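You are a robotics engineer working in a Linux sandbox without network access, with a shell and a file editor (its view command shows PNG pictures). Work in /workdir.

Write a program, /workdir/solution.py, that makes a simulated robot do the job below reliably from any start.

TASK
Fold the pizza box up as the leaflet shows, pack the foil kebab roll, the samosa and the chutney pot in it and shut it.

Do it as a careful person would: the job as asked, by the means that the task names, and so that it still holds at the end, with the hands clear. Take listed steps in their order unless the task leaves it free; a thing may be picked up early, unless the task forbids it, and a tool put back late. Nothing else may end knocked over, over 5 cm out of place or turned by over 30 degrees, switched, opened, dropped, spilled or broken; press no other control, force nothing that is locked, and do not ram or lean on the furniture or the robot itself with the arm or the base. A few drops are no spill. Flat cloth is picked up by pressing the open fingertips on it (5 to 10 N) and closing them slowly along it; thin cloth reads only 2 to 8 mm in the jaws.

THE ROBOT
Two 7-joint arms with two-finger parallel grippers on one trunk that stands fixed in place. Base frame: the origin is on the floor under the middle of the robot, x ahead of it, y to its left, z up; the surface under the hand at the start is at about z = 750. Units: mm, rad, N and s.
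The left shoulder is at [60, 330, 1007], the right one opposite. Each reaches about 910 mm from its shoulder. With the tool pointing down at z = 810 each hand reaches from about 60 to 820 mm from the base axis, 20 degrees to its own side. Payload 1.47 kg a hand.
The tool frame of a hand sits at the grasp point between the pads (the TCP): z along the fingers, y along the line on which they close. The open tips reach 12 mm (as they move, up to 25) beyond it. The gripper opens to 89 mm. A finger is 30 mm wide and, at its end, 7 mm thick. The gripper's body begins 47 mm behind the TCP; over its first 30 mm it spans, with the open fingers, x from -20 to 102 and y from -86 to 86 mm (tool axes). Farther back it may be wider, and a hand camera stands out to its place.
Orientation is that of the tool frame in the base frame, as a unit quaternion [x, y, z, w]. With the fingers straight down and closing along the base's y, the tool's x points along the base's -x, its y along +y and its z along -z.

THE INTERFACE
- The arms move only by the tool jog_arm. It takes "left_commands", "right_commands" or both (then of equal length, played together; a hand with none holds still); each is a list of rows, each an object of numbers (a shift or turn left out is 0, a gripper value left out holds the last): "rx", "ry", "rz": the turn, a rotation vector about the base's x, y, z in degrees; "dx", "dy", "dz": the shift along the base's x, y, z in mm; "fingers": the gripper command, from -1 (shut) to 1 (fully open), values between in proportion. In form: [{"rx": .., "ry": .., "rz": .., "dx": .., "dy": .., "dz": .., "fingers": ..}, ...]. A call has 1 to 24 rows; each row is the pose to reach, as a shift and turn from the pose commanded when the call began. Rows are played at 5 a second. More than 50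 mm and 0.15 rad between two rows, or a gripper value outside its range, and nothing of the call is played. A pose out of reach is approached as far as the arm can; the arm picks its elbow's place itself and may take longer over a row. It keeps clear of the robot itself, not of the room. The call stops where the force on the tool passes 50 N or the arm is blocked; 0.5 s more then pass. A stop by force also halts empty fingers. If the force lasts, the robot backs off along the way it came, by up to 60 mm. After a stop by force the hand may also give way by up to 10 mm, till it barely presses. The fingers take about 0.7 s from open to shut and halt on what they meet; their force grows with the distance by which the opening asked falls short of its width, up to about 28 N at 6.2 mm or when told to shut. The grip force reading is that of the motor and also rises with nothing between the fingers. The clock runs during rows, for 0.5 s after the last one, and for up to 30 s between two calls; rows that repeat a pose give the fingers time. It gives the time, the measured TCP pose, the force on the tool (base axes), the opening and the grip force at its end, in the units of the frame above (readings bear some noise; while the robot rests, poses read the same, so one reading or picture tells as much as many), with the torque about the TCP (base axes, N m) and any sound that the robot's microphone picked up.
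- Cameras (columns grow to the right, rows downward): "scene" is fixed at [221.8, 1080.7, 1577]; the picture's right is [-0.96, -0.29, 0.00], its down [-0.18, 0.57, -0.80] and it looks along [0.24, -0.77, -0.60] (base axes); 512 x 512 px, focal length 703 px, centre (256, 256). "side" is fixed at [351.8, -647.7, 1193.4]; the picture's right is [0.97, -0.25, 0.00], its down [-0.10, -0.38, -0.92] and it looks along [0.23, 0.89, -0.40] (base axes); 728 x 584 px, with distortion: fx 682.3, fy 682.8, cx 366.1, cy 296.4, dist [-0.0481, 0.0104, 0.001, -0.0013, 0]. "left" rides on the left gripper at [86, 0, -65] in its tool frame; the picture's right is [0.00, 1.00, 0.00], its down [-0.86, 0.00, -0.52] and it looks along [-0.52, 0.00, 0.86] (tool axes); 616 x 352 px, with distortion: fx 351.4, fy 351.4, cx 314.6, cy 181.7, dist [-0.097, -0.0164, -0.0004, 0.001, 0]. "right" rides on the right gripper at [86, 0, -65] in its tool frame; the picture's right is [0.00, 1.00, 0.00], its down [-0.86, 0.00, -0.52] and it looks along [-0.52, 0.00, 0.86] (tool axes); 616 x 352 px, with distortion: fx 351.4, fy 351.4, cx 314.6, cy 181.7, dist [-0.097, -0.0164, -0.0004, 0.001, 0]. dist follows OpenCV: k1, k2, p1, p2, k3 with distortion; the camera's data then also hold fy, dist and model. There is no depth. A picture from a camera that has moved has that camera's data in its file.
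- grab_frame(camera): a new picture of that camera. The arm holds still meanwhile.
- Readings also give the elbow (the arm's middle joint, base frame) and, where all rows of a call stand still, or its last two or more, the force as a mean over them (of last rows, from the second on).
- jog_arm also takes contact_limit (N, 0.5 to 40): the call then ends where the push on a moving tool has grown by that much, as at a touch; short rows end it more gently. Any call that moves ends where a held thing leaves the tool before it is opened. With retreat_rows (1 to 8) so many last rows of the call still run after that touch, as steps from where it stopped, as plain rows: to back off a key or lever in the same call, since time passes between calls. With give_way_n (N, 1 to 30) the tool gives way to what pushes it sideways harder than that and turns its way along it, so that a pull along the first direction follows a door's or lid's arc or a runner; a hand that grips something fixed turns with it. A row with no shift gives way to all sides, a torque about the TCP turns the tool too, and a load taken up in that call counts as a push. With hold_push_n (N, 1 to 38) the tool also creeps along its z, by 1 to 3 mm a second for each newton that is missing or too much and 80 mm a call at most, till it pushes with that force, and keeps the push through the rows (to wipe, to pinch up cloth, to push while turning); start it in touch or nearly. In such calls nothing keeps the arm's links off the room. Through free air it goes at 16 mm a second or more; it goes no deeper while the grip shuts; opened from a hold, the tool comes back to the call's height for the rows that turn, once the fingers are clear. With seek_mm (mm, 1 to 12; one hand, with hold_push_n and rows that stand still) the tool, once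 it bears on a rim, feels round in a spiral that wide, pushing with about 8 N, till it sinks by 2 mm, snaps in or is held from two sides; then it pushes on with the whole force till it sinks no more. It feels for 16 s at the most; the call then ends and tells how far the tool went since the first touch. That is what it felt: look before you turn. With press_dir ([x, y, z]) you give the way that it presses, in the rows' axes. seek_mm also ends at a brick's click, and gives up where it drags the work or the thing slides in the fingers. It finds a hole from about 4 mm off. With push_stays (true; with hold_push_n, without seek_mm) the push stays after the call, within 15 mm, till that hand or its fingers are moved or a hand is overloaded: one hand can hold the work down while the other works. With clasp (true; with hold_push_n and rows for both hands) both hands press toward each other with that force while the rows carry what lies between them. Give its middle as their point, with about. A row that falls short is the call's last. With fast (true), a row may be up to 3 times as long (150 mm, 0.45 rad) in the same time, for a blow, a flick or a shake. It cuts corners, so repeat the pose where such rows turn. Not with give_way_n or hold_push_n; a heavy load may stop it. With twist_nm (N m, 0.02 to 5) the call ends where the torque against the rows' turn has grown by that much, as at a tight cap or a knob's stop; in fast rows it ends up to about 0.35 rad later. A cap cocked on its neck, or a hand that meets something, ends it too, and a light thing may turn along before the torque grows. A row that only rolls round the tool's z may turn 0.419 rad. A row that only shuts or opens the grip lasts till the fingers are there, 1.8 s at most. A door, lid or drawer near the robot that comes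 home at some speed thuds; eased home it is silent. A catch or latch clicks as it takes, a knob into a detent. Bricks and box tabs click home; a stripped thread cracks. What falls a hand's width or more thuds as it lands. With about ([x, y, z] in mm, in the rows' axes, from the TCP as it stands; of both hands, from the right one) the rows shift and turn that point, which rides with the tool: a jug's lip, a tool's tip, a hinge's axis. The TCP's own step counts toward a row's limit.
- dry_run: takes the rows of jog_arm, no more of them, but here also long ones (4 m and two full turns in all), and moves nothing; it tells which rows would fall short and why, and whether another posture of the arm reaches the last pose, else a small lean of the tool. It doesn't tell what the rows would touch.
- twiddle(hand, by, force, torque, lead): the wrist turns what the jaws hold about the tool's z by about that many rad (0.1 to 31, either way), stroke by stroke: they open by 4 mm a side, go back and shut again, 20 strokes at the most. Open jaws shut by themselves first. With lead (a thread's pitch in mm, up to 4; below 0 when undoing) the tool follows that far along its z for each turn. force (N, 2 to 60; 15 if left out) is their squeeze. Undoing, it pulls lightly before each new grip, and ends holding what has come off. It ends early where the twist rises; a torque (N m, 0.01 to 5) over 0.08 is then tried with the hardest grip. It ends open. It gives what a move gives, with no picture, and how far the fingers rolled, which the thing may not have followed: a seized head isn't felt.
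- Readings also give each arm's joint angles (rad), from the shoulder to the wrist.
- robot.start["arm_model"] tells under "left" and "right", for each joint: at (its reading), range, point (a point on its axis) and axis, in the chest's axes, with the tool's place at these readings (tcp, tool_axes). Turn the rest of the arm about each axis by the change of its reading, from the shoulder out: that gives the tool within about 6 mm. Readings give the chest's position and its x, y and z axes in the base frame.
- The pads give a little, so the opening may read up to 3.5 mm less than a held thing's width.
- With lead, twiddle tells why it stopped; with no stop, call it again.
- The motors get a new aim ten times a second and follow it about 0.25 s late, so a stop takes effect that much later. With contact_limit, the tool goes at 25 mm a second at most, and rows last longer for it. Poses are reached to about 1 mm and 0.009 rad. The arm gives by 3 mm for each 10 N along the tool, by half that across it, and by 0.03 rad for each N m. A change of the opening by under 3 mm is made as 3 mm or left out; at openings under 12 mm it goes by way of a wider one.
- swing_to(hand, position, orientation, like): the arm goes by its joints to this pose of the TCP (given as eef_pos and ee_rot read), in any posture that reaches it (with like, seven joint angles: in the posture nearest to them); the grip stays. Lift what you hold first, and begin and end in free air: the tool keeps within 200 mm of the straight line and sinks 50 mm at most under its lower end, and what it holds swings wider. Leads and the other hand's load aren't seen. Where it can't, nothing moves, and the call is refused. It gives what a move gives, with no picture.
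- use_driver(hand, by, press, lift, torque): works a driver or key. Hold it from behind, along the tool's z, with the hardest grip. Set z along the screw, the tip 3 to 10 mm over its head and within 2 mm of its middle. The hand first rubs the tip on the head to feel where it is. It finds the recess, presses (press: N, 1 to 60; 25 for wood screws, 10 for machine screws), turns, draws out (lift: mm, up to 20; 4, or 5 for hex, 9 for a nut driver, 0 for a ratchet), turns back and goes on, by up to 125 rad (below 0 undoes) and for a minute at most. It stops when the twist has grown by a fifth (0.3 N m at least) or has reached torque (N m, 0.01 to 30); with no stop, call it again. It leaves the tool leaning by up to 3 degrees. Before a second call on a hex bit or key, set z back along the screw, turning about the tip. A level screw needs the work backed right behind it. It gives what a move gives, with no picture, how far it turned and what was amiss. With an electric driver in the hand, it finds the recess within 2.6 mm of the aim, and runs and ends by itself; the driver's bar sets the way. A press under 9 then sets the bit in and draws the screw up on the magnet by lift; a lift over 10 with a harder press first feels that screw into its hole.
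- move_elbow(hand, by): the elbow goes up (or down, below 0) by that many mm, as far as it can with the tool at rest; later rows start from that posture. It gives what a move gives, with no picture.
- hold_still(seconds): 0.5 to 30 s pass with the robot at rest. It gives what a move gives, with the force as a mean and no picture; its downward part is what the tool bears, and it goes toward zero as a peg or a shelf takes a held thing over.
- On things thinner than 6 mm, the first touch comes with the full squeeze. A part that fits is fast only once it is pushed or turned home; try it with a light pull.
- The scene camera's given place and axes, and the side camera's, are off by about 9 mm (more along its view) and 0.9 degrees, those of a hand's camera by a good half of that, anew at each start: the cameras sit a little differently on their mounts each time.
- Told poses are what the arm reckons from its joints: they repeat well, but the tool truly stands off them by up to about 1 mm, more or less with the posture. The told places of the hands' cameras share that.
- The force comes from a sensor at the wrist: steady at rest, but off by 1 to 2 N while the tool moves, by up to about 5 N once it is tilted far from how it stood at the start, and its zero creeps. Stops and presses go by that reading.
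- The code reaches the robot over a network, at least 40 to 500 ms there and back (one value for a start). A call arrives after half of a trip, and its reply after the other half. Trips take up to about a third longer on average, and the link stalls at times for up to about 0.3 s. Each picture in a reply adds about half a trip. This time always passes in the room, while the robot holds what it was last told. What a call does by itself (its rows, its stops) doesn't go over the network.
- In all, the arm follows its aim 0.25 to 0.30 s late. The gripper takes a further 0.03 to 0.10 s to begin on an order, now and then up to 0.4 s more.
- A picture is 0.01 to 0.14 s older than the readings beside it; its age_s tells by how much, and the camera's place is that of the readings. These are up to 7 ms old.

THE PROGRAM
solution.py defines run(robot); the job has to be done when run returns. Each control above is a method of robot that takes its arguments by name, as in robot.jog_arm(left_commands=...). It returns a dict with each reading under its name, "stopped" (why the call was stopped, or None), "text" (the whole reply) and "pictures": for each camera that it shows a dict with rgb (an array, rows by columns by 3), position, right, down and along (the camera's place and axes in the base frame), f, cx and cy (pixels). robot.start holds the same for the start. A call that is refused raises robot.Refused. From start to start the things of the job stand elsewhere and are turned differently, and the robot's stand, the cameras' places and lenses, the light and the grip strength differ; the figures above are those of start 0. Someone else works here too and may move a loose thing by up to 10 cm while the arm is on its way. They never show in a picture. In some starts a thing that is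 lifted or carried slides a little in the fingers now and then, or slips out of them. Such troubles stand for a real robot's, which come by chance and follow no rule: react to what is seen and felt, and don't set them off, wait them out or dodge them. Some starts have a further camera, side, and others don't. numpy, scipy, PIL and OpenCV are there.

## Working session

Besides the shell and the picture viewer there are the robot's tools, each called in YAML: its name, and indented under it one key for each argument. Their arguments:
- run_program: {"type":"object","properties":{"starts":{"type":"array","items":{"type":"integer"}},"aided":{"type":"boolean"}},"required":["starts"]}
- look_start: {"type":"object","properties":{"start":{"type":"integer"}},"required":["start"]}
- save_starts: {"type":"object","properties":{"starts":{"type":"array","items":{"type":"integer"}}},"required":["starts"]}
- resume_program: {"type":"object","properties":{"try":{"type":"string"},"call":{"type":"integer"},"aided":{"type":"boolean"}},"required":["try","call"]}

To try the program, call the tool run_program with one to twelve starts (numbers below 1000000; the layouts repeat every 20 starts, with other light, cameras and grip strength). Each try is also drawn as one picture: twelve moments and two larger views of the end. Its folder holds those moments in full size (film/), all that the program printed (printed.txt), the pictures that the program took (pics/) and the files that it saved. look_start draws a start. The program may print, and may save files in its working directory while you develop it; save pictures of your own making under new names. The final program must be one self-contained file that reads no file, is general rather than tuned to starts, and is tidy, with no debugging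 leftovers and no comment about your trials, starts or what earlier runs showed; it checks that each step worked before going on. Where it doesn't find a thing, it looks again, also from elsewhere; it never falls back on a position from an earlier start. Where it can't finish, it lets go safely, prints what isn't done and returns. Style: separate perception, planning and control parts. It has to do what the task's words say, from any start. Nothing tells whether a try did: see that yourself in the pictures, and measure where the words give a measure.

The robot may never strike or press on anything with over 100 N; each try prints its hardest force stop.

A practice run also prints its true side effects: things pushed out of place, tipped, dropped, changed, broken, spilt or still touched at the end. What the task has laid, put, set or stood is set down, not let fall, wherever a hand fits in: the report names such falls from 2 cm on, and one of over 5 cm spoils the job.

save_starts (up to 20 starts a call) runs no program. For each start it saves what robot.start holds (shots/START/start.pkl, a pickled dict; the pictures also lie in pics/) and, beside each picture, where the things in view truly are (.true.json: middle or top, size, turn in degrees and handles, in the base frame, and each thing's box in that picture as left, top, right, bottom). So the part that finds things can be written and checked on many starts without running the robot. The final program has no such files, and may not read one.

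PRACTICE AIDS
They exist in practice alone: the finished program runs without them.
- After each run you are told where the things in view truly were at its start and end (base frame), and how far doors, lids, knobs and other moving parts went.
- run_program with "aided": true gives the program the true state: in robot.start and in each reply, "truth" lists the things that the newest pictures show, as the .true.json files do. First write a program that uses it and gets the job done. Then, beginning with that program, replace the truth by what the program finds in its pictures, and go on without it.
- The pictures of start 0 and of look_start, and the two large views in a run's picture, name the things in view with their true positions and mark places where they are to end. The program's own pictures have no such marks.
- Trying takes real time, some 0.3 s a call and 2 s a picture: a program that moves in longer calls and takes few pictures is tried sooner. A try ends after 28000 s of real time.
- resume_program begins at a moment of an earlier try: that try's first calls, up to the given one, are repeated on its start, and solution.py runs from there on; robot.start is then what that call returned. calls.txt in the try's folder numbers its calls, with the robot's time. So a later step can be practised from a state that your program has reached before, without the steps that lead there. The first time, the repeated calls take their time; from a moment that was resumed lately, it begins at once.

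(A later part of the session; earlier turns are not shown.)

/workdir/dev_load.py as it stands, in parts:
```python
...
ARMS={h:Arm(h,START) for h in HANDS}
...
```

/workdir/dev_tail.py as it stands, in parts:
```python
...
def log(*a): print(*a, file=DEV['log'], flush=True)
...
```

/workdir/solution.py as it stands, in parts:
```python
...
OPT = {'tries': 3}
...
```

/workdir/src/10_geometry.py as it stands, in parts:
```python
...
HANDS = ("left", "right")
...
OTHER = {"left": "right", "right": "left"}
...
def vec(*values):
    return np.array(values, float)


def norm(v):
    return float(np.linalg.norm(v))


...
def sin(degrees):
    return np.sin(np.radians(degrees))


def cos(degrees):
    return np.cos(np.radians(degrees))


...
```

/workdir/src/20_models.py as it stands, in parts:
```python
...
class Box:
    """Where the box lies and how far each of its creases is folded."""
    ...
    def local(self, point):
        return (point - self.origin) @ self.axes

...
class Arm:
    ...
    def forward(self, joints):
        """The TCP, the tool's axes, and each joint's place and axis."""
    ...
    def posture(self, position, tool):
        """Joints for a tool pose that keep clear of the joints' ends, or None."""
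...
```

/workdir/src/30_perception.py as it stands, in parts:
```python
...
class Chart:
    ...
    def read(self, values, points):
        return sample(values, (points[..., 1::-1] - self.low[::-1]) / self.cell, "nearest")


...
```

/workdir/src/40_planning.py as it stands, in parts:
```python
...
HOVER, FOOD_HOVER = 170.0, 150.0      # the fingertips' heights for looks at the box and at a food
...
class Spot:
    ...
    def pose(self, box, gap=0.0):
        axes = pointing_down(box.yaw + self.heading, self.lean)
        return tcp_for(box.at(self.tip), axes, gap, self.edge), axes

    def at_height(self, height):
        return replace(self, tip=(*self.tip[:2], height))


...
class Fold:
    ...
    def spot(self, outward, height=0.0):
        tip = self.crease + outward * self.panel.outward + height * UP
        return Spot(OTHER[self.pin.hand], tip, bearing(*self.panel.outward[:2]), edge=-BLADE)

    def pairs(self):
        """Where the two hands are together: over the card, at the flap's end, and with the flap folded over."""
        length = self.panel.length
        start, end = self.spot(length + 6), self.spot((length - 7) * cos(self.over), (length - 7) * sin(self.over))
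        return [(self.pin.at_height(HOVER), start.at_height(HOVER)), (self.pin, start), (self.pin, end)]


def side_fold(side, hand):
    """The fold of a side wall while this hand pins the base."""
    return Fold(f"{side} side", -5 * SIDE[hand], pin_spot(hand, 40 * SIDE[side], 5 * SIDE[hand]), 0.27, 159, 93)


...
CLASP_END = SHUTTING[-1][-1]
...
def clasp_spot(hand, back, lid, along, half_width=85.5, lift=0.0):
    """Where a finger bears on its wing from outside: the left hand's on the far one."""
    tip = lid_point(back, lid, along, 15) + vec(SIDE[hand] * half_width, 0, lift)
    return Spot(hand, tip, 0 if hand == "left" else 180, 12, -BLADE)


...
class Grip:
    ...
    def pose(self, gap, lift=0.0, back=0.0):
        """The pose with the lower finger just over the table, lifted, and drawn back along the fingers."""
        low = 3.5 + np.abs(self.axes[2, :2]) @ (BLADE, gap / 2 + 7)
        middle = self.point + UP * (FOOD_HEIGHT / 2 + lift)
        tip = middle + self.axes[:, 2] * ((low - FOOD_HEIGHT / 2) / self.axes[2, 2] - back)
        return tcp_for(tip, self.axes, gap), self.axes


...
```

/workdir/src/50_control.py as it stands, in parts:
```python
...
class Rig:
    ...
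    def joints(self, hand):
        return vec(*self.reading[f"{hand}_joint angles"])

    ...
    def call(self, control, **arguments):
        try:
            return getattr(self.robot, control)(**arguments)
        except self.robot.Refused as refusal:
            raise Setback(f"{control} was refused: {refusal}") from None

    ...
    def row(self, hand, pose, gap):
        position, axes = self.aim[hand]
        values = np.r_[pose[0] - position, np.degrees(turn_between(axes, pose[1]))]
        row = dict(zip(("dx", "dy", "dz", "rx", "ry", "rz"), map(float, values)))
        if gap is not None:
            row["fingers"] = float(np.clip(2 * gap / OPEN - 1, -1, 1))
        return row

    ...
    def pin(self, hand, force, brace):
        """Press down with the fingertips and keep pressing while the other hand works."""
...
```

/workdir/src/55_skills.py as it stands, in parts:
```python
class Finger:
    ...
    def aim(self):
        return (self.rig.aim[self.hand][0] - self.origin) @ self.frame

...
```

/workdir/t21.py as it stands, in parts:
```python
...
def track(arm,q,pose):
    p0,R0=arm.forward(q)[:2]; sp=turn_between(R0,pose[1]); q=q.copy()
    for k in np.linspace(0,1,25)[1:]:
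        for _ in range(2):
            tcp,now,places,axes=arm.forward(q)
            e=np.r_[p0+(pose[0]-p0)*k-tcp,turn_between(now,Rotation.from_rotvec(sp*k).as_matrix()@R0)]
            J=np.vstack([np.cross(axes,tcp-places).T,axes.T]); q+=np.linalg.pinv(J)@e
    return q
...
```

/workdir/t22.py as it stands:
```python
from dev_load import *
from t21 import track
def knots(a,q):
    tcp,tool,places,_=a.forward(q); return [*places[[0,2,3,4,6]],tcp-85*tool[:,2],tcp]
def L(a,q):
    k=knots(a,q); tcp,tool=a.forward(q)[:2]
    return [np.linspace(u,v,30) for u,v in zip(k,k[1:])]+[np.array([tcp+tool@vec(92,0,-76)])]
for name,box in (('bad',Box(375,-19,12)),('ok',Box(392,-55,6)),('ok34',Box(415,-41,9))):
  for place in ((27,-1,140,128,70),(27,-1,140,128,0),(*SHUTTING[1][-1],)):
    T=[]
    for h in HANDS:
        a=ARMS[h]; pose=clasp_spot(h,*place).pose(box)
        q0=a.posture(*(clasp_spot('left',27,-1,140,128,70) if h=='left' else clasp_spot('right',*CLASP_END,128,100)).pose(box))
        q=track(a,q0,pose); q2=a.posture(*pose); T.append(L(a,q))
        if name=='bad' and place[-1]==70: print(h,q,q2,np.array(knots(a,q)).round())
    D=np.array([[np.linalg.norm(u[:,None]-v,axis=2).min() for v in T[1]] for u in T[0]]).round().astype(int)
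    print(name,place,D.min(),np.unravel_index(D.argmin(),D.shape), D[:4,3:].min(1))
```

```bash
cd /workdir && ls runs/071_start41/film runs/071_start41/pics | head -40; sed -n '516,520p' runs/071_start41/calls.txt | cut -c1-300; cat > t24.py <<'E'
from dev_load import *
from t21 import track
from t22 import knots,L
print('----')
for name,box,stop in (('41',Box(377,-29,12),(192.5,163.6,944.6)),):
    T=[]
    for h in HANDS:
        a=ARMS[h]; pose=clasp_spot(h,27,-1,140,128,70).pose(box); print(h,pose[0])
        if h=='right': pose=(vec(*stop),pose[1])
        q0=a.posture(*(clasp_spot('left',27,-1,140,128,70) if h=='left' else clasp_spot('right',*CLASP_END,70,110)).pose(box))
        q=track(a,q0,pose); print(q); print(a.forward(q)[2].round()); T.append(L(a,q))
    D=np.array([[np.linalg.norm(u[:,None]-v,axis=2).min() for v in T[1]] for u in T[0]]).round().astype(int); print(D)
E
python3 t24.py | sed -n '/----/,$p'
```

```text
runs/071_start41/film:
00_0s.png
01_45s.png
02_84s.png
03_109s.png
04_156s.png
05_222s.png
06_313s.png
07_435s.png
08_597s.png
09_698s.png
10_817s.png
11_926s.png

runs/071_start41/pics:
000_left.json
000_left.png
000_right.json
000_right.png
000_scene.json
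000_scene.png
000_side.json
000_side.png
001_left.json
001_left.png
002_right.json
002_right.png
008_left.json
008_left.png
009_right.json
009_right.png
013_left.json
013_left.png
014_right.json
014_right.png
017_left.json
017_left.png
018_right.json
018_right.png
025_left.json
516 827.4 s swing_to
517 832.4 s swing_to
518 836.2 s jog_arm
519 838.9 s swing_to
520 842.9 s swing_to
----
left [466.83 258.68 940.73]
[-0.46 -0.01  0.6   2.1   0.08  1.25  0.31]
[[  60.  330. 1007.]
 [  60.  330. 1007.]
 [  58.  329. 1300.]
 [ 110.  322. 1300.]
 [ 443.  277. 1197.]
 [ 443.  277. 1197.]
 [ 497.  265. 1087.]]
right [177.92 197.27 940.73]
[ 0.61  0.14  0.8   2.01 -0.36  0.98 -1.75]
[[  60. -330. 1007.]
 [  60. -330. 1007.]
 [  94. -306. 1297.]
 [ 102. -254. 1292.]
 [ 145.   77. 1183.]
 [ 145.   77. 1183.]
 [ 162.  157. 1091.]]
[[636 585 267 201 201 206 191]
 [628 576 274 265 271 324 351]
 [625 572 255 236 237 280 339]
 [687 638 359 323 323 335 426]
 [720 684 411 345 325 318 414]
 [718 696 418 345 319 290 400]
 [790 770 508 437 414 399 501]]
```

```bash
cd /workdir && cat > t24.py <<'E'
from dev_load import *
import re
for d in sorted(glob.glob('runs/071_start*')+glob.glob('runs/06[34]_start*')):
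    L=open(d+'/log.txt').read()
    if 'STEP shut' not in L: continue
    for part in L.split('STEP shut')[1].split('SETBACK'):
        ls=[l for l in part.split('\n') if re.search(r'jog_ l .* r \[',l) and ' 1079.' not in l and ' 1080.' not in l]
        if not ls: continue
        l=ls[0]; m=re.search(r'jog_ l \[([^]]*)\].* r \[([^]]*)\].*\[\[(.*?)\] ([-\d.]+)',l)
        box=Box(*np.array(m[3].split(','),float)[:2],float(m[4])); p=np.array(m[2].split(),float)
        pos,ax=clasp_spot('right',27,-1,140,128,70).pose(box); S=ARMS['left'].shoulder
        f=lambda p:[round(norm((p+ax@vec(*v)-S)[:2])) for v in ((110,0,-76),(0,0,-150),(0,0,-247))]
        print(d[5:],box.x,box.y,box.yaw,pos.round(),p,f(pos),f(p),'BLOCKED' if 'blocked' in l else '', 'later' if any('blocked' in x for x in ls[1:]) else '')
E
python3 t24.py
```

```text
063_start10 530.0 108.0 20.0 [301. 304. 941.] [300.1 310.5 932. ] [143, 215, 198] [139, 213, 195]  
063_start12 467.0 14.0 8.0 [284. 254. 941.] [283.1 252.2 942.8] [138, 210, 192] [139, 209, 192]  
063_start3 417.0 -33.0 8.0 [234. 207. 941.] [234.  205.6 942.9] [150, 192, 180] [151, 193, 180]  
063_start4 414.0 -37.0 8.0 [231. 203. 941.] [231.7 203.  939.3] [153, 193, 181] [153, 193, 181]  
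063_start6 466.0 13.0 8.0 [283. 253. 941.] [283.7 252.5 938.2] [138, 209, 192] [139, 210, 193]  
063_start7 472.0 21.0 12.0 [273. 247. 941.] [273.2 247.6 939.5] [142, 203, 188] [142, 203, 188]  
063_start8 471.0 20.0 12.0 [272. 246. 941.] [271.9 244.5 945.1] [143, 203, 187] [144, 203, 188]  
064_start21 375.0 -19.0 12.0 [176. 207. 941.] [189.8 147.7 946.6] [149, 155, 149] [208, 213, 209] BLOCKED 
064_start21 391.0 -50.0 4.0 [225. 202. 941.] [224.9 198.7 940.7] [143, 187, 174] [146, 189, 176]  
064_start34 414.0 -37.0 8.0 [231. 203. 941.] [233.6 200.6 949.9] [153, 193, 181] [155, 196, 184]  
071_start40 475.0 19.0 0.0 [327. 282. 941.] [326.3 283.3 937.4] [152, 241, 221] [150, 240, 220]  
071_start41 377.0 -29.0 12.0 [178. 197. 941.] [192.5 163.6 944.6] [159, 164, 159] [193, 201, 195] BLOCKED 
071_start41 377.0 -29.0 12.0 [178. 197. 941.] [196.4 153.7 942.2] [159, 164, 159] [203, 211, 206] BLOCKED 
071_start41 377.0 -29.0 12.0 [178. 197. 941.] [194.2 159.5 942.1] [159, 164, 159] [197, 205, 200] BLOCKED 
071_start42 484.0 35.0 20.0 [255. 231. 941.] [255.7 230.7 941.7] [162, 199, 188] [163, 200, 188]  
071_start45 517.0 70.0 8.0 [334. 310. 941.] [337.  310.  942.6] [157, 245, 225] [159, 247, 228]  
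071_start49 511.0 59.0 8.0 [328. 299. 941.] [330.2 301.6 938.5] [154, 240, 221] [155, 242, 222]  
071_start51 393.0 22.0 24.0 [151. 202. 941.] [152.3 200.  944.5] [180, 154, 156] [181, 156, 158]  later
071_start51 393.0 22.0 24.0 [151. 202. 941.] [156.2 194.1 940.7] [180, 154, 156] [187, 163, 164] BLOCKED 
071_start51 393.0 22.0 24.0 [151. 202. 941.] [151.9 202.2 940.7] [180, 154, 156] [179, 154, 155]  
071_start53 471.0 5.0 12.0 [272. 231. 941.] [273.1 229.2 944.3] [154, 210, 195] [157, 212, 197]  
071_start55 481.0 38.0 20.0 [252. 234. 941.] [255.  233.8 941.3] [158, 195, 183] [159, 197, 186]  
071_start56 414.0 -44.0 8.0 [231. 196. 941.] [228.9 193.8 942.6] [159, 197, 186] [160, 197, 186]  
071_start57 415.0 -45.0 8.0 [232. 195. 941.] [232.8 198.6 936.3] [161, 199, 187] [157, 196, 185]  
071_start58 513.0 69.0 8.0 [330. 309. 941.] [330.5 305.5 943.2] [153, 241, 221] [154, 241, 222]  
071_start59 419.0 -44.0 8.0 [236. 196. 941.] [236.6 196.8 939.8] [161, 201, 189] [160, 200, 189]  
```

```bash
cd /workdir && grep -B3 "SETBACK the .* fell short" runs/071_start49/log.txt runs/071_start51/log.txt | sed -E 's/^runs.071_//; s/ jog_//' | cut -c1-520; grep -B4 "SETBACK" runs/071_start58/log.txt | cut -c1-330
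```

```text
start49/log.txt-  # 38 70.5 l [414.1 -39.5 775.3] F[-3.5 -1.7  0.6] g0.0/21.5 (r F[ 9.4  5.3 30.2]) [[551.0, 39.0, 751.0] 32.0 ls=14]
start49/log.txt-  # 39 73.1 l [434.4 -27.  808.8] F[-6.5 -1.7  1.8] g0.0/21.7 (r F[ 9.4  5.3 30. ]) [[551.0, 39.0, 751.0] 32.0 ls=60]
start49/log.txt-  # 40 75.3 l [475.8  -1.8 814.7] F[-3.8 -1.7  0. ] g0.0/22.1 (r F[ 9.2  5.2 30.3]) [[551.0, 39.0, 751.0] 32.0 ls=120] left hand out of reach, approached as far as the arm can: row 8 (row 8: the arm would meet the other arm; short by 5.0 mm and 0.0 rad)
start49/log.txt:SETBACK the left hand fell short of its aim line [2038, 1718, 1742, 1436, 1354, 1151, 1148, 1116] ['logged', 'fold_first_side', 'fold_flap', 'push_over', 'go', 'move', 'move_both', 'play']
--
start49/log.txt-  # 72 135.0 l [415.8 -37.8 776.2] F[-0.1  0.   0. ] g0.0/19.7 (r F[ 9.3  5.2 30.4]) [[550.0, 38.0, 751.0] 31.0 ls=59]
start49/log.txt-  # 73 137.6 l [437.3 -25.4 809.5] F[-0.4  0.1 -0.2] g0.0/20.0 (r F[ 9.1  5.1 30.6]) [[550.0, 38.0, 751.0] 31.0 ls=66]
start49/log.txt-  # 74 139.7 l [474.4  -2.3 816.5] F[-3.6 -2.   0. ] g0.0/21.7 (r F[ 9.3  5.3 30.2]) [[550.0, 38.0, 751.0] 31.0 ls=118] left hand out of reach, approached as far as the arm can: row 8 (row 8: the arm would meet the other arm; short by 7.0 mm and 0.0 rad)
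start49/log.txt:SETBACK the left hand fell short of its aim line [2038, 1718, 1742, 1436, 1354, 1151, 1148, 1116] ['logged', 'fold_first_side', 'fold_flap', 'push_over', 'go', 'move', 'move_both', 'play']
--
start51/log.txt-  # 87 181.1 r [282.5 137.3 776. ] F[-3.9 -1.2  1.2] g0.0/22.0 (l F[ 5.6  0.7 39.9]) [[440.0, 141.0, 751.0] 0.0 ls=15 rs=89 rfe=-41 rbe=-41]
start51/log.txt-  # 88 184.0 r [306.3 137.5 808.9] F[-5.9 -2.3  1.7] g0.0/21.8 (l F[ 5.8  0.8 39.8]) [[440.0, 141.0, 751.0] 0.0 ls=60 rs=89 rfe=-41 rbe=-41]
start51/log.txt-  # 89 186.5 r [354.7 137.8 815.8] F[-4.2 -0.2  0.2] g0.0/21.9 (l F[ 5.7  0.7 39.7]) [[440.0, 141.0, 751.0] 0.0 ls=119 rs=89 rfe=-41 rbe=-41] right hand out of reach, approached as far as the arm can: row 8 (row 8: the arm would meet the other arm; short by 5.0 mm and 0.0 rad)
start51/log.txt:SETBACK the right hand fell short of its aim line [2038, 1723, 1742, 1436, 1354, 1151, 1148, 1116] ['logged', 'fold_second_side', 'fold_flap', 'push_over', 'go', 'move', 'move_both', 'play']
  # 74 159.5 jog_ r [467.7  93.1 780.3] F[-8.7 -0.6 36.8] g0.0/14.6 [[508.0, 100.0, 751.0] 0.0 ls=90 lfe=-39 lbe=-39]
FIT 14 q=0.89 err -0.4 -3.1 0.4 ls=89/89.7 lfe=-37/-39.4 lbe=-41/-39.4
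  # 76 162.6 jog_ l [673.2 102.2 870.9] F[-0.3  0.4  0.1] g0.0/17.4 (r F[-8.7 -0.6 37.4]) [[508.0, 100.0, 751.0] 0.0 ls=90 lfe=-39 lbe=-39]
  # 77 166.8 jog_ l [673.1 101.4 800.3] F[-0.7  0.1  1.4] g0.0/14.6 (r F[-8.4 -0.2 36.7]) [[509.0, 100.0, 751.0] 0.0 ls=90 lfe=-39 lbe=-39] stopped in row 7 (left hand): the force on the tool changed by as much as was asked; the commanded pose now lies on the row's line, as far along as th
SETBACK stopped in row 7 (left hand): the force on the tool changed by as much as was asked; the commanded pose now lies on the row's line, as far along as the tool got line [2038, 1723, 1735, 1358, 1158, 1151, 1148, 1125] ['logged', 'fold_second_side', 'fold_flap', 'lower', 'lower', 'move', 'move_both', 'play']
```

```bash
cd /workdir && cat > t25.py <<'E'
from dev_load import *
import re
from t21 import track
def knots(a,q):
    tcp,tool,places,_=a.forward(q); return [*places[[0,2,3,4,6]],tcp-85*tool[:,2]]
for d in sorted(glob.glob('runs/071_start*')+glob.glob('runs/064_start*')):
    L=open(d+'/log.txt').read().split('STEP')
    for part in L[2:4]:
      for part in part.split('SETBACK'):
        best=None; pin=None
        for l in part.split('\n'):
            m=re.search(r'jog_ (\w) \[([^]]*)\] F\[([^]]*)\] g\S+ (\(\w F)?.*\[\[(.*?)\] ([-\d.]+)',l)
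            if not m: continue
            p=np.array(m[2].split(),float)
            if not m[4] and float(m[3].split()[2])>20: pin=(m[1],p)
            if m[4] and (re.search('[lr]s=15[5-9]',l) or 'would m' in l): best=(m[1],p,float(m[6]),'would m' in l,np.array(m[5].split(','),float)); break
        if not best or not pin: continue
        wh,ph=({'l':'left','r':'right'}[x[0]] for x in (best,pin)); box=Box(*best[4][:2],best[2]); side='left' if box.local(best[1])[0]<0 else 'right'
        f=side_fold(side,ph); T=[]
        for s,p in ((f.pin,pin[1]),(f.pairs()[2][1],None)):
            a=ARMS[s.hand]; q=a.posture(*s.at_height(HOVER).pose(box)); q=track(a,q,s.pose(box) if p is None else (p,s.pose(box)[1])); k=knots(a,q); T.append([np.linspace(u,v,20) for u,v in zip(k,k[1:])])
        D=np.array([[np.linalg.norm(a[:,None]-b,axis=2).min() for b in T[1]] for a in T[0]]).round().astype(int)
        if side=='left': print(d[5:8],d[14:],side,'pin',ph,box.x,box.y,box.yaw,box.local(pin[1]).round(),box.local(best[1]).round(),D[2:,2:].ravel(),'BLOCKED' if best[3] else '')
E
python3 t25.py
```

```text
064 25 left pin left 581.0 154.0 32.0 [15.  3. 31.] [-65.  -5.  45.] [205 152 152 201 108 106 218 108  92] 
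064 29 left pin right 552.0 40.0 32.0 [17. -3. 31.] [-64.   5.  44.] [185 126 126 184 100 100 211 110  94] 
064 31 left pin left 446.0 155.0 0.0 [18.  2. 31.] [-106.   -6.   68.] [167 117 117 167  95  95 214 110  94] BLOCKED
064 31 left pin left 440.0 147.0 0.0 [19.  2. 31.] [-102.   -6.   67.] [167 117 117 167  96  96 215 110  94] BLOCKED
064 33 left pin left 527.0 47.0 20.0 [16.  1. 31.] [-66.  -7.  46.] [205 150 150 201 107 106 218 108  92] 
064 36 left pin right 477.0 -36.0 24.0 [18. -2. 31.] [-98.   5.  70.] [176 121 121 176  98  98 209 110  94] BLOCKED
064 37 left pin left 481.0 61.0 13.0 [18.  2. 31.] [-66.  -6.  45.] [193 137 137 192 105 105 220 110  94] 
071 40 left pin left 503.0 51.0 15.0 [36.  3. 31.] [-66.  -4.  46.] [207 147 147 206 119 119 232 125 110] 
071 42 left pin left 496.0 -21.0 1.0 [38.  3. 31.] [-65.  -6.  46.] [211 147 147 209 120 120 232 126 112] 
071 49 left pin right 551.0 39.0 32.0 [37. -2. 31.] [-85.   5.  65.] [186 127 127 187 110 110 219 125 111] BLOCKED
071 51 left pin left 440.0 141.0 0.0 [37.  2. 31.] [-85.  -3.  66.] [176 122 122 176 107 107 225 125 111] BLOCKED
071 53 left pin left 527.0 47.0 20.0 [36.  3. 31.] [-67.  -6.  46.] [214 154 154 212 122 121 232 124 110] 
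071 56 left pin right 477.0 -36.0 24.0 [37. -1. 31.] [-65.   7.  43.] [179 123 123 179 107 107 217 124 111] 
071 58 left pin left 581.0 -84.0 23.0 [36.  6. 31.] [-66.  -2.  43.] [252 187 187 232 126 124 233 126 111] 
071 59 left pin right 465.0 43.0 25.0 [37. -3. 31.] [-65.   4.  43.] [192 130 130 192 112 112 222 125 111] 
```

```bash
cd /workdir && cat build.py && cat > e1.py <<'E'
def experiment(job):
    rig=job.rig; rig.aim={h:rig.pose(h) for h in HANDS}
    np.set_printoptions(precision=2)
    T=[]
    for h in HANDS:
        a=rig.arms[h]; q=rig.joints(h); tcp,tool,places,_=a.forward(q); print(h,q,tcp.round(),rig.pose(h)[0],'\n',places.round().tolist())
        k=[*places[[0,2,3,4,6]],tcp-85*tool[:,2]]; T.append([np.linspace(u,v,20) for u,v in zip(k,k[1:])])
    print(np.array([[np.linalg.norm(a[:,None]-b,axis=2).min() for b in T[1]] for a in T[0]]).round())
    h=OPT['hand']; p,R=rig.aim[h]; box=Box(*OPT['box'])
    f=side_fold('left',OTHER[h])
    for lean in (0,4,8,12):
        rows=[rig.row(h,replace(f.spot(46*cos(a),46*sin(a)),lean=lean).pose(box),None) for a in (105,120,135,147,159,165)]
        t=rig.call('dry_run',**{h+'_commands':rows})['text']; print(lean,t[:420])
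E
python3 build.py "exp='e1'" "hand='left'" "box=(551,39,32)" "resume=071_start49:fold one"
```

```text
"""build.py final | build.py [key=value ...]  (steps=range(..), tries=, true_food=1, resume=RUN:stepindex)"""
import glob,sys,pickle,zlib,base64
src=''.join(open(f).read() for f in sorted(glob.glob('/workdir/src/*.py')))
if sys.argv[1:]!=['final']:
    opt={}
    for a in sys.argv[1:]:
        k,v=a.split('=',1)
        if k=='resume':
            r,i=v.split(':'); st=pickle.load(open(glob.glob(f'/workdir/runs/{r}*/dev.pkl')[0],'rb'))['states']
            t=[k for k in st if i in k][0]; opt['state']=base64.b64encode(zlib.compress(st[t])).decode(); print(t,'call',pickle.loads(st[t])['calls'])
        else:
            opt[k]=eval(v); opt[k]=list(opt[k]) if isinstance(opt[k],range) else opt[k]
    src+=f'\nOPT = {opt!r}\n'+open('/workdir/dev_tail.py').read()
    if opt.get('exp'): src+=open(f"/workdir/{opt['exp']}.py").read()
compile(src,'solution.py','exec'); open('/workdir/solution.py','w').write(src); print(src.count('\n'),'lines')
fold one side up call 15
2065 lines
```

resume_program:
  try: "071_start49"
  call: 39
  aided: true

```text
start 49: the program ran to its end; ended at 73 s after 4 calls; force stops 0; side effects: pizza box is still touched; pizza box left side is still touched; picture: runs/072_start49/film.png
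truly, at the start (base frame, mm): pizza box middle [553.0, 40.0, 751.0], turned 32.0 degrees; foil kebab roll middle [770.0, 19.0, 764.0], turned -73.0 degrees; pizza box inside top [552.0, 41.0, 753.0], turned 32.0 degrees; samosa middle [772.0, 133.0, 764.0], turned 25.0 degrees; chutney pot middle [761.0, -175.0, 764.0], turned -90.0 degrees; pizza box lid middle [426.0, 245.0, 751.0], turned to 0.0 degrees (shut 90.0, open 0.0); pizza box left lid wing middle [332.0, 192.0, 751.0], turned to 0.0 degrees (shut 90.0, open 0.0); pizza box back wall middle [488.0, 145.0, 751.0], turned to 0.0 degrees (shut 90.0, open 0.0); pizza box lid flap middle [367.0, 342.0, 751.0], turned to 0.0 degrees (shut 90.0, open 0.0); pizza box left back ear middle [388.0, 82.0, 751.0], turned to 0.0 degrees (shut 90.0, open 0.0); pizza box right lid wing middle [516.0, 305.0, 751.0], turned to 0.0 degrees (shut 90.0, open 0.0); pizza box right back ear middle [589.0, 206.0, 751.0], turned to 0.0 degrees (shut 90.0, open 0.0); pizza box left side middle [452.0, -22.0, 751.0], turned to 0.0 degrees (shut 90.0, open 0.0); pizza box left front ear middle [516.0, -126.0, 751.0], turned to -0.0 degrees (shut 90.0, open 0.0); toothpick holder middle [479.0, -311.0, 764.0], turned -46.0 degrees; holder cap middle [454.0, -334.0, 764.0], turned -49.0 degrees
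truly, at the end (base frame, mm): pizza box middle [551.0, 39.0, 751.0], turned 32.0 degrees; foil kebab roll middle [770.0, 19.0, 764.0], turned -73.0 degrees; pizza box inside top [551.0, 40.0, 753.0], turned 32.0 degrees; samosa middle [772.0, 133.0, 764.0], turned 25.0 degrees; chutney pot middle [761.0, -175.0, 764.0], turned -90.0 degrees; pizza box left side middle [462.0, -16.0, 775.0], turned to 59.8 degrees (shut 90.0, open 0.0); pizza box right side middle [652.0, 101.0, 751.0], turned to 0.1 degrees (shut 90.0, open 0.0); pizza box left back ear middle [398.0, 89.0, 774.0], turned to 0.1 degrees (shut 90.0, open 0.0); pizza box front wall middle [616.0, -66.0, 752.0], turned to 0.0 degrees (shut 90.0, open 0.0); pizza box back wall middle [487.0, 144.0, 751.0], turned to 0.1 degrees (shut 90.0, open 0.0); pizza box left front ear middle [526.0, -120.0, 774.0], turned to -0.0 degrees (shut 90.0, open 0.0); pizza box right front ear middle [716.0, -4.0, 752.0], turned to 0.0 degrees (shut 90.0, open 0.0); pizza box right back ear middle [588.0, 205.0, 752.0], turned to 0.1 degrees (shut 90.0, open 0.0); pizza box wall top middle [632.0, -92.0, 752.0], turned to -0.0 degrees (shut 90.0, open 0.0); pizza box inner wall middle [647.0, -117.0, 752.0], turned to -0.0 degrees (shut 90.0, open 0.0); pizza box lid middle [425.0, 245.0, 752.0], turned to -0.1 degrees (shut 90.0, open 0.0)
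truly, parts that move: pizza box lid turns from 90 (shut) to 0 (open) degrees: 0 at the start, -0.1 to 0 on the way, -0.1 at the end; pizza box left lid wing turns from 90 (shut) to 0 (open) degrees: 0 at the start, 0 to 0 on the way, 0 at the end; pizza box back wall turns from 90 (shut) to 0 (open) degrees: 0 at the start, 0 to 0.1 on the way, 0.1 at the end; pizza box lid flap turns from 90 (shut) to 0 (open) degrees: 0 at the start, 0 to 0 on the way, 0 at the end; pizza box left back ear turns from 90 (shut) to 0 (open) degrees: 0 at the start, 0 to 0.1 on the way, 0.1 at the end; pizza box right lid wing turns from 90 (shut) to 0 (open) degrees: 0 at the start, 0 to 0 on the way, 0 at the end; pizza box right back ear turns from 90 (shut) to 0 (open) degrees: 0 at the start, 0 to 0.1 on the way, 0.1 at the end; pizza box left side turns from 90 (shut) to 0 (open) degrees: 0 at the start, 0 to 59.8 on the way, 59.8 at the end
left [ 0.25  0.44  0.54  2.03 -0.32  0.76 -1.61] [435. -27. 809.] [434.7 -27.3 808.9] 
 [[60.0, 330.0, 1007.0], [60.0, 330.0, 1007.0], [180.0, 300.0, 1273.0], [213.0, 264.0, 1254.0], [393.0, 37.0, 1056.0], [393.0, 37.0, 1056.0], [435.0, -27.0, 958.0]]
right [0.11 0.86 0.54 1.54 0.07 0.73 1.42] [584.  57. 781.] [583.2  57.2 780.8] 
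 [[60.0, -330.0, 1007.0], [60.0, -330.0, 1007.0], [281.0, -306.0, 1198.0], [307.0, -276.0, 1163.0], [544.0, -76.0, 999.0], [544.0, -76.0, 999.0], [602.0, -6.0, 915.0]]
[[619. 600. 568. 587. 620.]
 [576. 555. 517. 538. 582.]
 [387. 342. 186. 196. 255.]
 [387. 338. 123. 126. 174.]
 [398. 347. 123. 126. 167.]]
0 left hand would fall short: row 3, 4, 5, 6 (row 3: the arm would meet the other arm; short by 15.0 mm and 0.0 rad; another posture of the arm reaches the last pose)
4 left hand would fall short: row 5, 6 (row 5: the arm would meet the other arm; short by 12.0 mm and 0.0 rad; no clear posture reaches the last pose from here; it does with the tool turned by [-0.227, -0.14, -0.017] rad about the base axes)
8 every row is in reach
12 every row is in reach
```

```bash
cd /workdir && grep -n "FOOD\|STEP\|SETBACK" runs/071_start58/log.txt | head -14 | cut -c1-170; sed -n '/STEP fold the other/,/STEP fold the back/p' runs/071_start58/log.txt | grep -v FIT | sed -E 's/ jog_//; s/  +/ /g' | cut -c1-130 | sed -n '9,20p;38,60p'
```

```text
1:STEP find the blank and the foods call 0 cpu 0
10:FOOD 7 foil kebab roll s=0.57 [ 779. -116.] 101 ([781.0, -116.0, 764.0], 100.0, 0)
11:FOOD 7 samosa s=0.78 [754.  84.] 82 ([757.0, 78.0, 764.0], -158.0, 0)
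12:FOOD 7 chutney pot s=0.81 [ 786.5 -231. ] 0 ([788.0, -232.0, 764.0], -94.0, 0)
14:STEP fold one side up call 15 cpu 4
55:STEP fold the other side up call 53 cpu 5
80:SETBACK stopped in row 7 (left hand): the force on the tool changed by as much as was asked; the commanded pose now lies on the row's line, as far along as the tool go
94:FOOD 20 foil kebab roll s=0.62 [ 779. -116.] 101 ([781.0, -116.0, 764.0], 100.0, 0)
95:FOOD 20 samosa s=0.81 [699.  106.5] 98 ([705.0, 100.0, 764.0], -144.0, 0)
96:FOOD 20 chutney pot s=0.53 [ 786.5 -231. ] 0 ([788.0, -232.0, 764.0], -94.0, 0)
147:STEP fold the back ears in call 142 cpu 12
193:STEP fold the front ears in call 184 cpu 14
228:STEP stand the front wall up and roll it over call 215 cpu 16
364:STEP fold the lid's right wing up call 348 cpu 18
 # 62 134.1 l [416.4 101.1 794.2] F[-0.2 0.3 -0.4] g2.8/17.7 [[508.0, 100.0, 752.0] 0.0 ls=90 lfe=-39 lbe=-39]
 # 63 135.3 l [416.4 101. 794.2] F[-0.2 0.2 -0.5] g2.8/18.2 [[508.0, 100.0, 752.0] 0.0 ls=90 lfe=-39 lbe=-39]
 # 64 136.6 l [416.4 101. 794.2] F[-0.1 0.4 -0.4] g30.0/0.1 [[508.0, 100.0, 752.0] 0.0 ls=90 lfe=-39 lbe=-39]
 # 65 138.3 l [415.8 100.9 944.2] F[ 0.2 0.9 -0.3] g30.0/0.1 [[508.0, 100.0, 752.0] 0.0 ls=90 lfe=-39 lbe=-39]
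 # 66 139.6 l [416.4 100.3 945. ] F[-0.3 0.4 -0.2] g0.0/17.3 [[508.0, 100.0, 752.0] 0.0 ls=90 lfe=-39 lbe=-39]
 # 68 143.7 swin l [ 329.8 329.5 1079.9] F[0. 0.1 0. ] g0.0/17.1 [[508.0, 100.0, 752.0] 0.0 ls=90 lfe=-39 lbe=-39]
 # 69 147.5 swin l [673.7 106.5 944. ] F[-0.3 0.2 -0.2] g0.0/17.2 [[508.0, 100.0, 752.0] 0.0 ls=90 lfe=-39 lbe=-39]
 # 70 149.9 swin r [467.7 99.1 947.7] F[ 0.5 -0.2 0.3] g0.0/16.9 [[508.0, 100.0, 752.0] 0.0 ls=90 lfe=-39 lbe=-39]
 # 72 152.2 r [468. 95.6 874.7] F[0.4 0.1 0.4] g0.0/17.1 [[508.0, 100.0, 752.0] 0.0 ls=90 lfe=-39 lbe=-39]
 # 73 156.7 r [468. 95.1 784.8] F[0.5 0. 0.2] g0.0/17.0 [[508.0, 100.0, 752.0] 0.0 ls=90 lfe=-39 lbe=-39]
 # 74 159.5 r [467.7 93.1 780.3] F[-8.7 -0.6 36.8] g0.0/14.6 [[508.0, 100.0, 751.0] 0.0 ls=90 lfe=-39 lbe=-39]
 # 76 162.6 l [673.2 102.2 870.9] F[-0.3 0.4 0.1] g0.0/17.4 (r F[-8.7 -0.6 37.4]) [[508.0, 100.0, 751.0] 0.0 ls=90 lfe=-39 lbe=-39
 # 96 207.3 swin l [416.7 98.5 944.2] F[ 0. 0.4 -0.1] g0.0/17.1 [[508.0, 98.0, 751.0] 0.0 ls=90 lfe=-39 lbe=-39]
 # 98 209.5 l [416.8 98.5 944.3] F[0.1 0.5 0. ] g36.0/0.0 [[508.0, 98.0, 751.0] 0.0 ls=90 lfe=-39 lbe=-39]
 # 99 211.1 l [416.3 97.9 883.8] F[-0.3 0.7 -0.2] g36.0/0.1 [[508.0, 98.0, 751.0] 0.0 ls=90 lfe=-39 lbe=-39]
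 # 100 215.6 l [416.8 98.4 793.9] F[-0.1 0.3 -0.1] g36.0/0.1 [[508.0, 98.0, 751.0] 0.0 ls=90 lfe=-39 lbe=-39]
 # 101 217.1 l [416.7 98.2 793.8] F[ 0.2 0.7 -0.1] g3.2/17.8 [[508.0, 97.0, 752.0] 0.0 ls=90 lfe=-39 lbe=-39]
 # 102 220.3 l [406.4 140.2 793.8] F[ 0. 0.7 -0.1] g2.8/17.9 [[498.0, 139.0, 752.0] 0.0 ls=90 lfe=-39 lbe=-39]
 # 103 221.6 l [406.2 140. 793.8] F[-0.1 0.6 -0.1] g30.0/0.1 [[498.0, 139.0, 752.0] 0.0 ls=90 lfe=-39 lbe=-39]
 # 104 223.4 l [405.9 140. 944.2] F[-0.2 0.5 -0.1] g30.0/0.0 [[498.0, 139.0, 752.0] 0.0 ls=90 lfe=-39 lbe=-39]
 # 105 224.8 l [405.9 139.9 944.1] F[0. 0.6 0. ] g0.0/17.2 [[498.0, 139.0, 752.0] 0.0 ls=90 lfe=-39 lbe=-39]
 # 107 229.0 swin l [ 330.2 330. 1079.6] F[0. 0.4 0.1] g0.0/17.1 [[498.0, 139.0, 752.0] 0.0 ls=90 lfe=-39 lbe=-39]
 # 108 231.9 swin l [663.1 143.6 944.1] F[0.1 0.7 0.6] g0.0/16.9 [[498.0, 139.0, 752.0] 0.0 ls=90 lfe=-39 lbe=-39]
 # 109 234.6 swin r [457.5 138. 947.6] F[ 0.5 -0.1 -0.1] g0.0/16.7 [[498.0, 139.0, 752.0] 0.0 ls=90 lfe=-39 lbe=-39]
 # 111 236.8 r [457.3 135.3 875.4] F[0.4 0.5 0.2] g0.0/16.6 [[498.0, 139.0, 752.0] 0.0 ls=90 lfe=-39 lbe=-39]
 # 112 241.3 r [457.1 134.9 784.8] F[ 0.6 0.1 -0.3] g0.0/16.3 [[498.0, 139.0, 752.0] 0.0 ls=90 lfe=-39 lbe=-39]
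 # 113 244.2 r [457.1 132.9 780.6] F[-8.9 1.1 36.8] g0.0/14.7 [[498.0, 139.0, 751.0] 0.0 ls=90 lfe=-39 lbe=-39]
 # 115 247.2 l [663. 141.8 869.8] F[0. 0.9 0.1] g0.0/17.0 (r F[-8.6 1.1 36.9]) [[498.0, 139.0, 751.0] 0.0 ls=90 lfe=-39 lbe=-39]
 # 116 251.7 l [663.2 141.9 779.9] F[ 0.2 0.6 -0.2] g0.0/17.4 (r F[-8.5 1. 36.8]) [[498.0, 138.0, 751.0] 0.0 ls=90 lfe=-39 lbe=-39
 # 117 253.4 l [662.8 141.6 774.7] F[-1.3 0.6 2.7] g0.0/17.3 (r F[-8.2 1.3 36.6]) [[498.0, 138.0, 751.0] 0.0 ls=90 lfe=-39 lbe=-39
 # 118 255.5 l [657.1 142.2 775.9] F[ 6.6 0.1 -0.4] g0.0/15.3 (r F[-8.4 1.3 36.5]) [[498.0, 138.0, 751.0] 0.0 ls=90 rs=1 lfe=-39 l
 # 119 256.8 l [656.8 142.1 777. ] F[15. -1. -0.4] g0.0/14.4 (r F[-8.7 1. 36.8]) [[498.0, 138.0, 751.0] 0.0 ls=90 rs=2 lfe=-39 lbe
 # 120 258.1 l [656.3 142.3 780.2] F[19. -1. -0.4] g0.0/15.0 (r F[-8.7 1.1 36.9]) [[498.0, 139.0, 751.0] 0.0 ls=90 rs=6 lfe=-39 lb
 # 121 259.3 l [655.7 142.6 781.5] F[23.4 -1.2 0. ] g0.0/14.7 (r F[-9.2 0.9 37.3]) [[498.0, 139.0, 751.0] 0.0 ls=90 rs=7 lfe=-39 l
 # 122 260.4 l [654.9 142.8 784.5] F[22.1 0. 0. ] g0.0/15.0 (r F[-9.2 0.8 37. ]) [[498.0, 139.0, 751.0] 0.0 ls=90 rs=10 lfe=-39 lb
```

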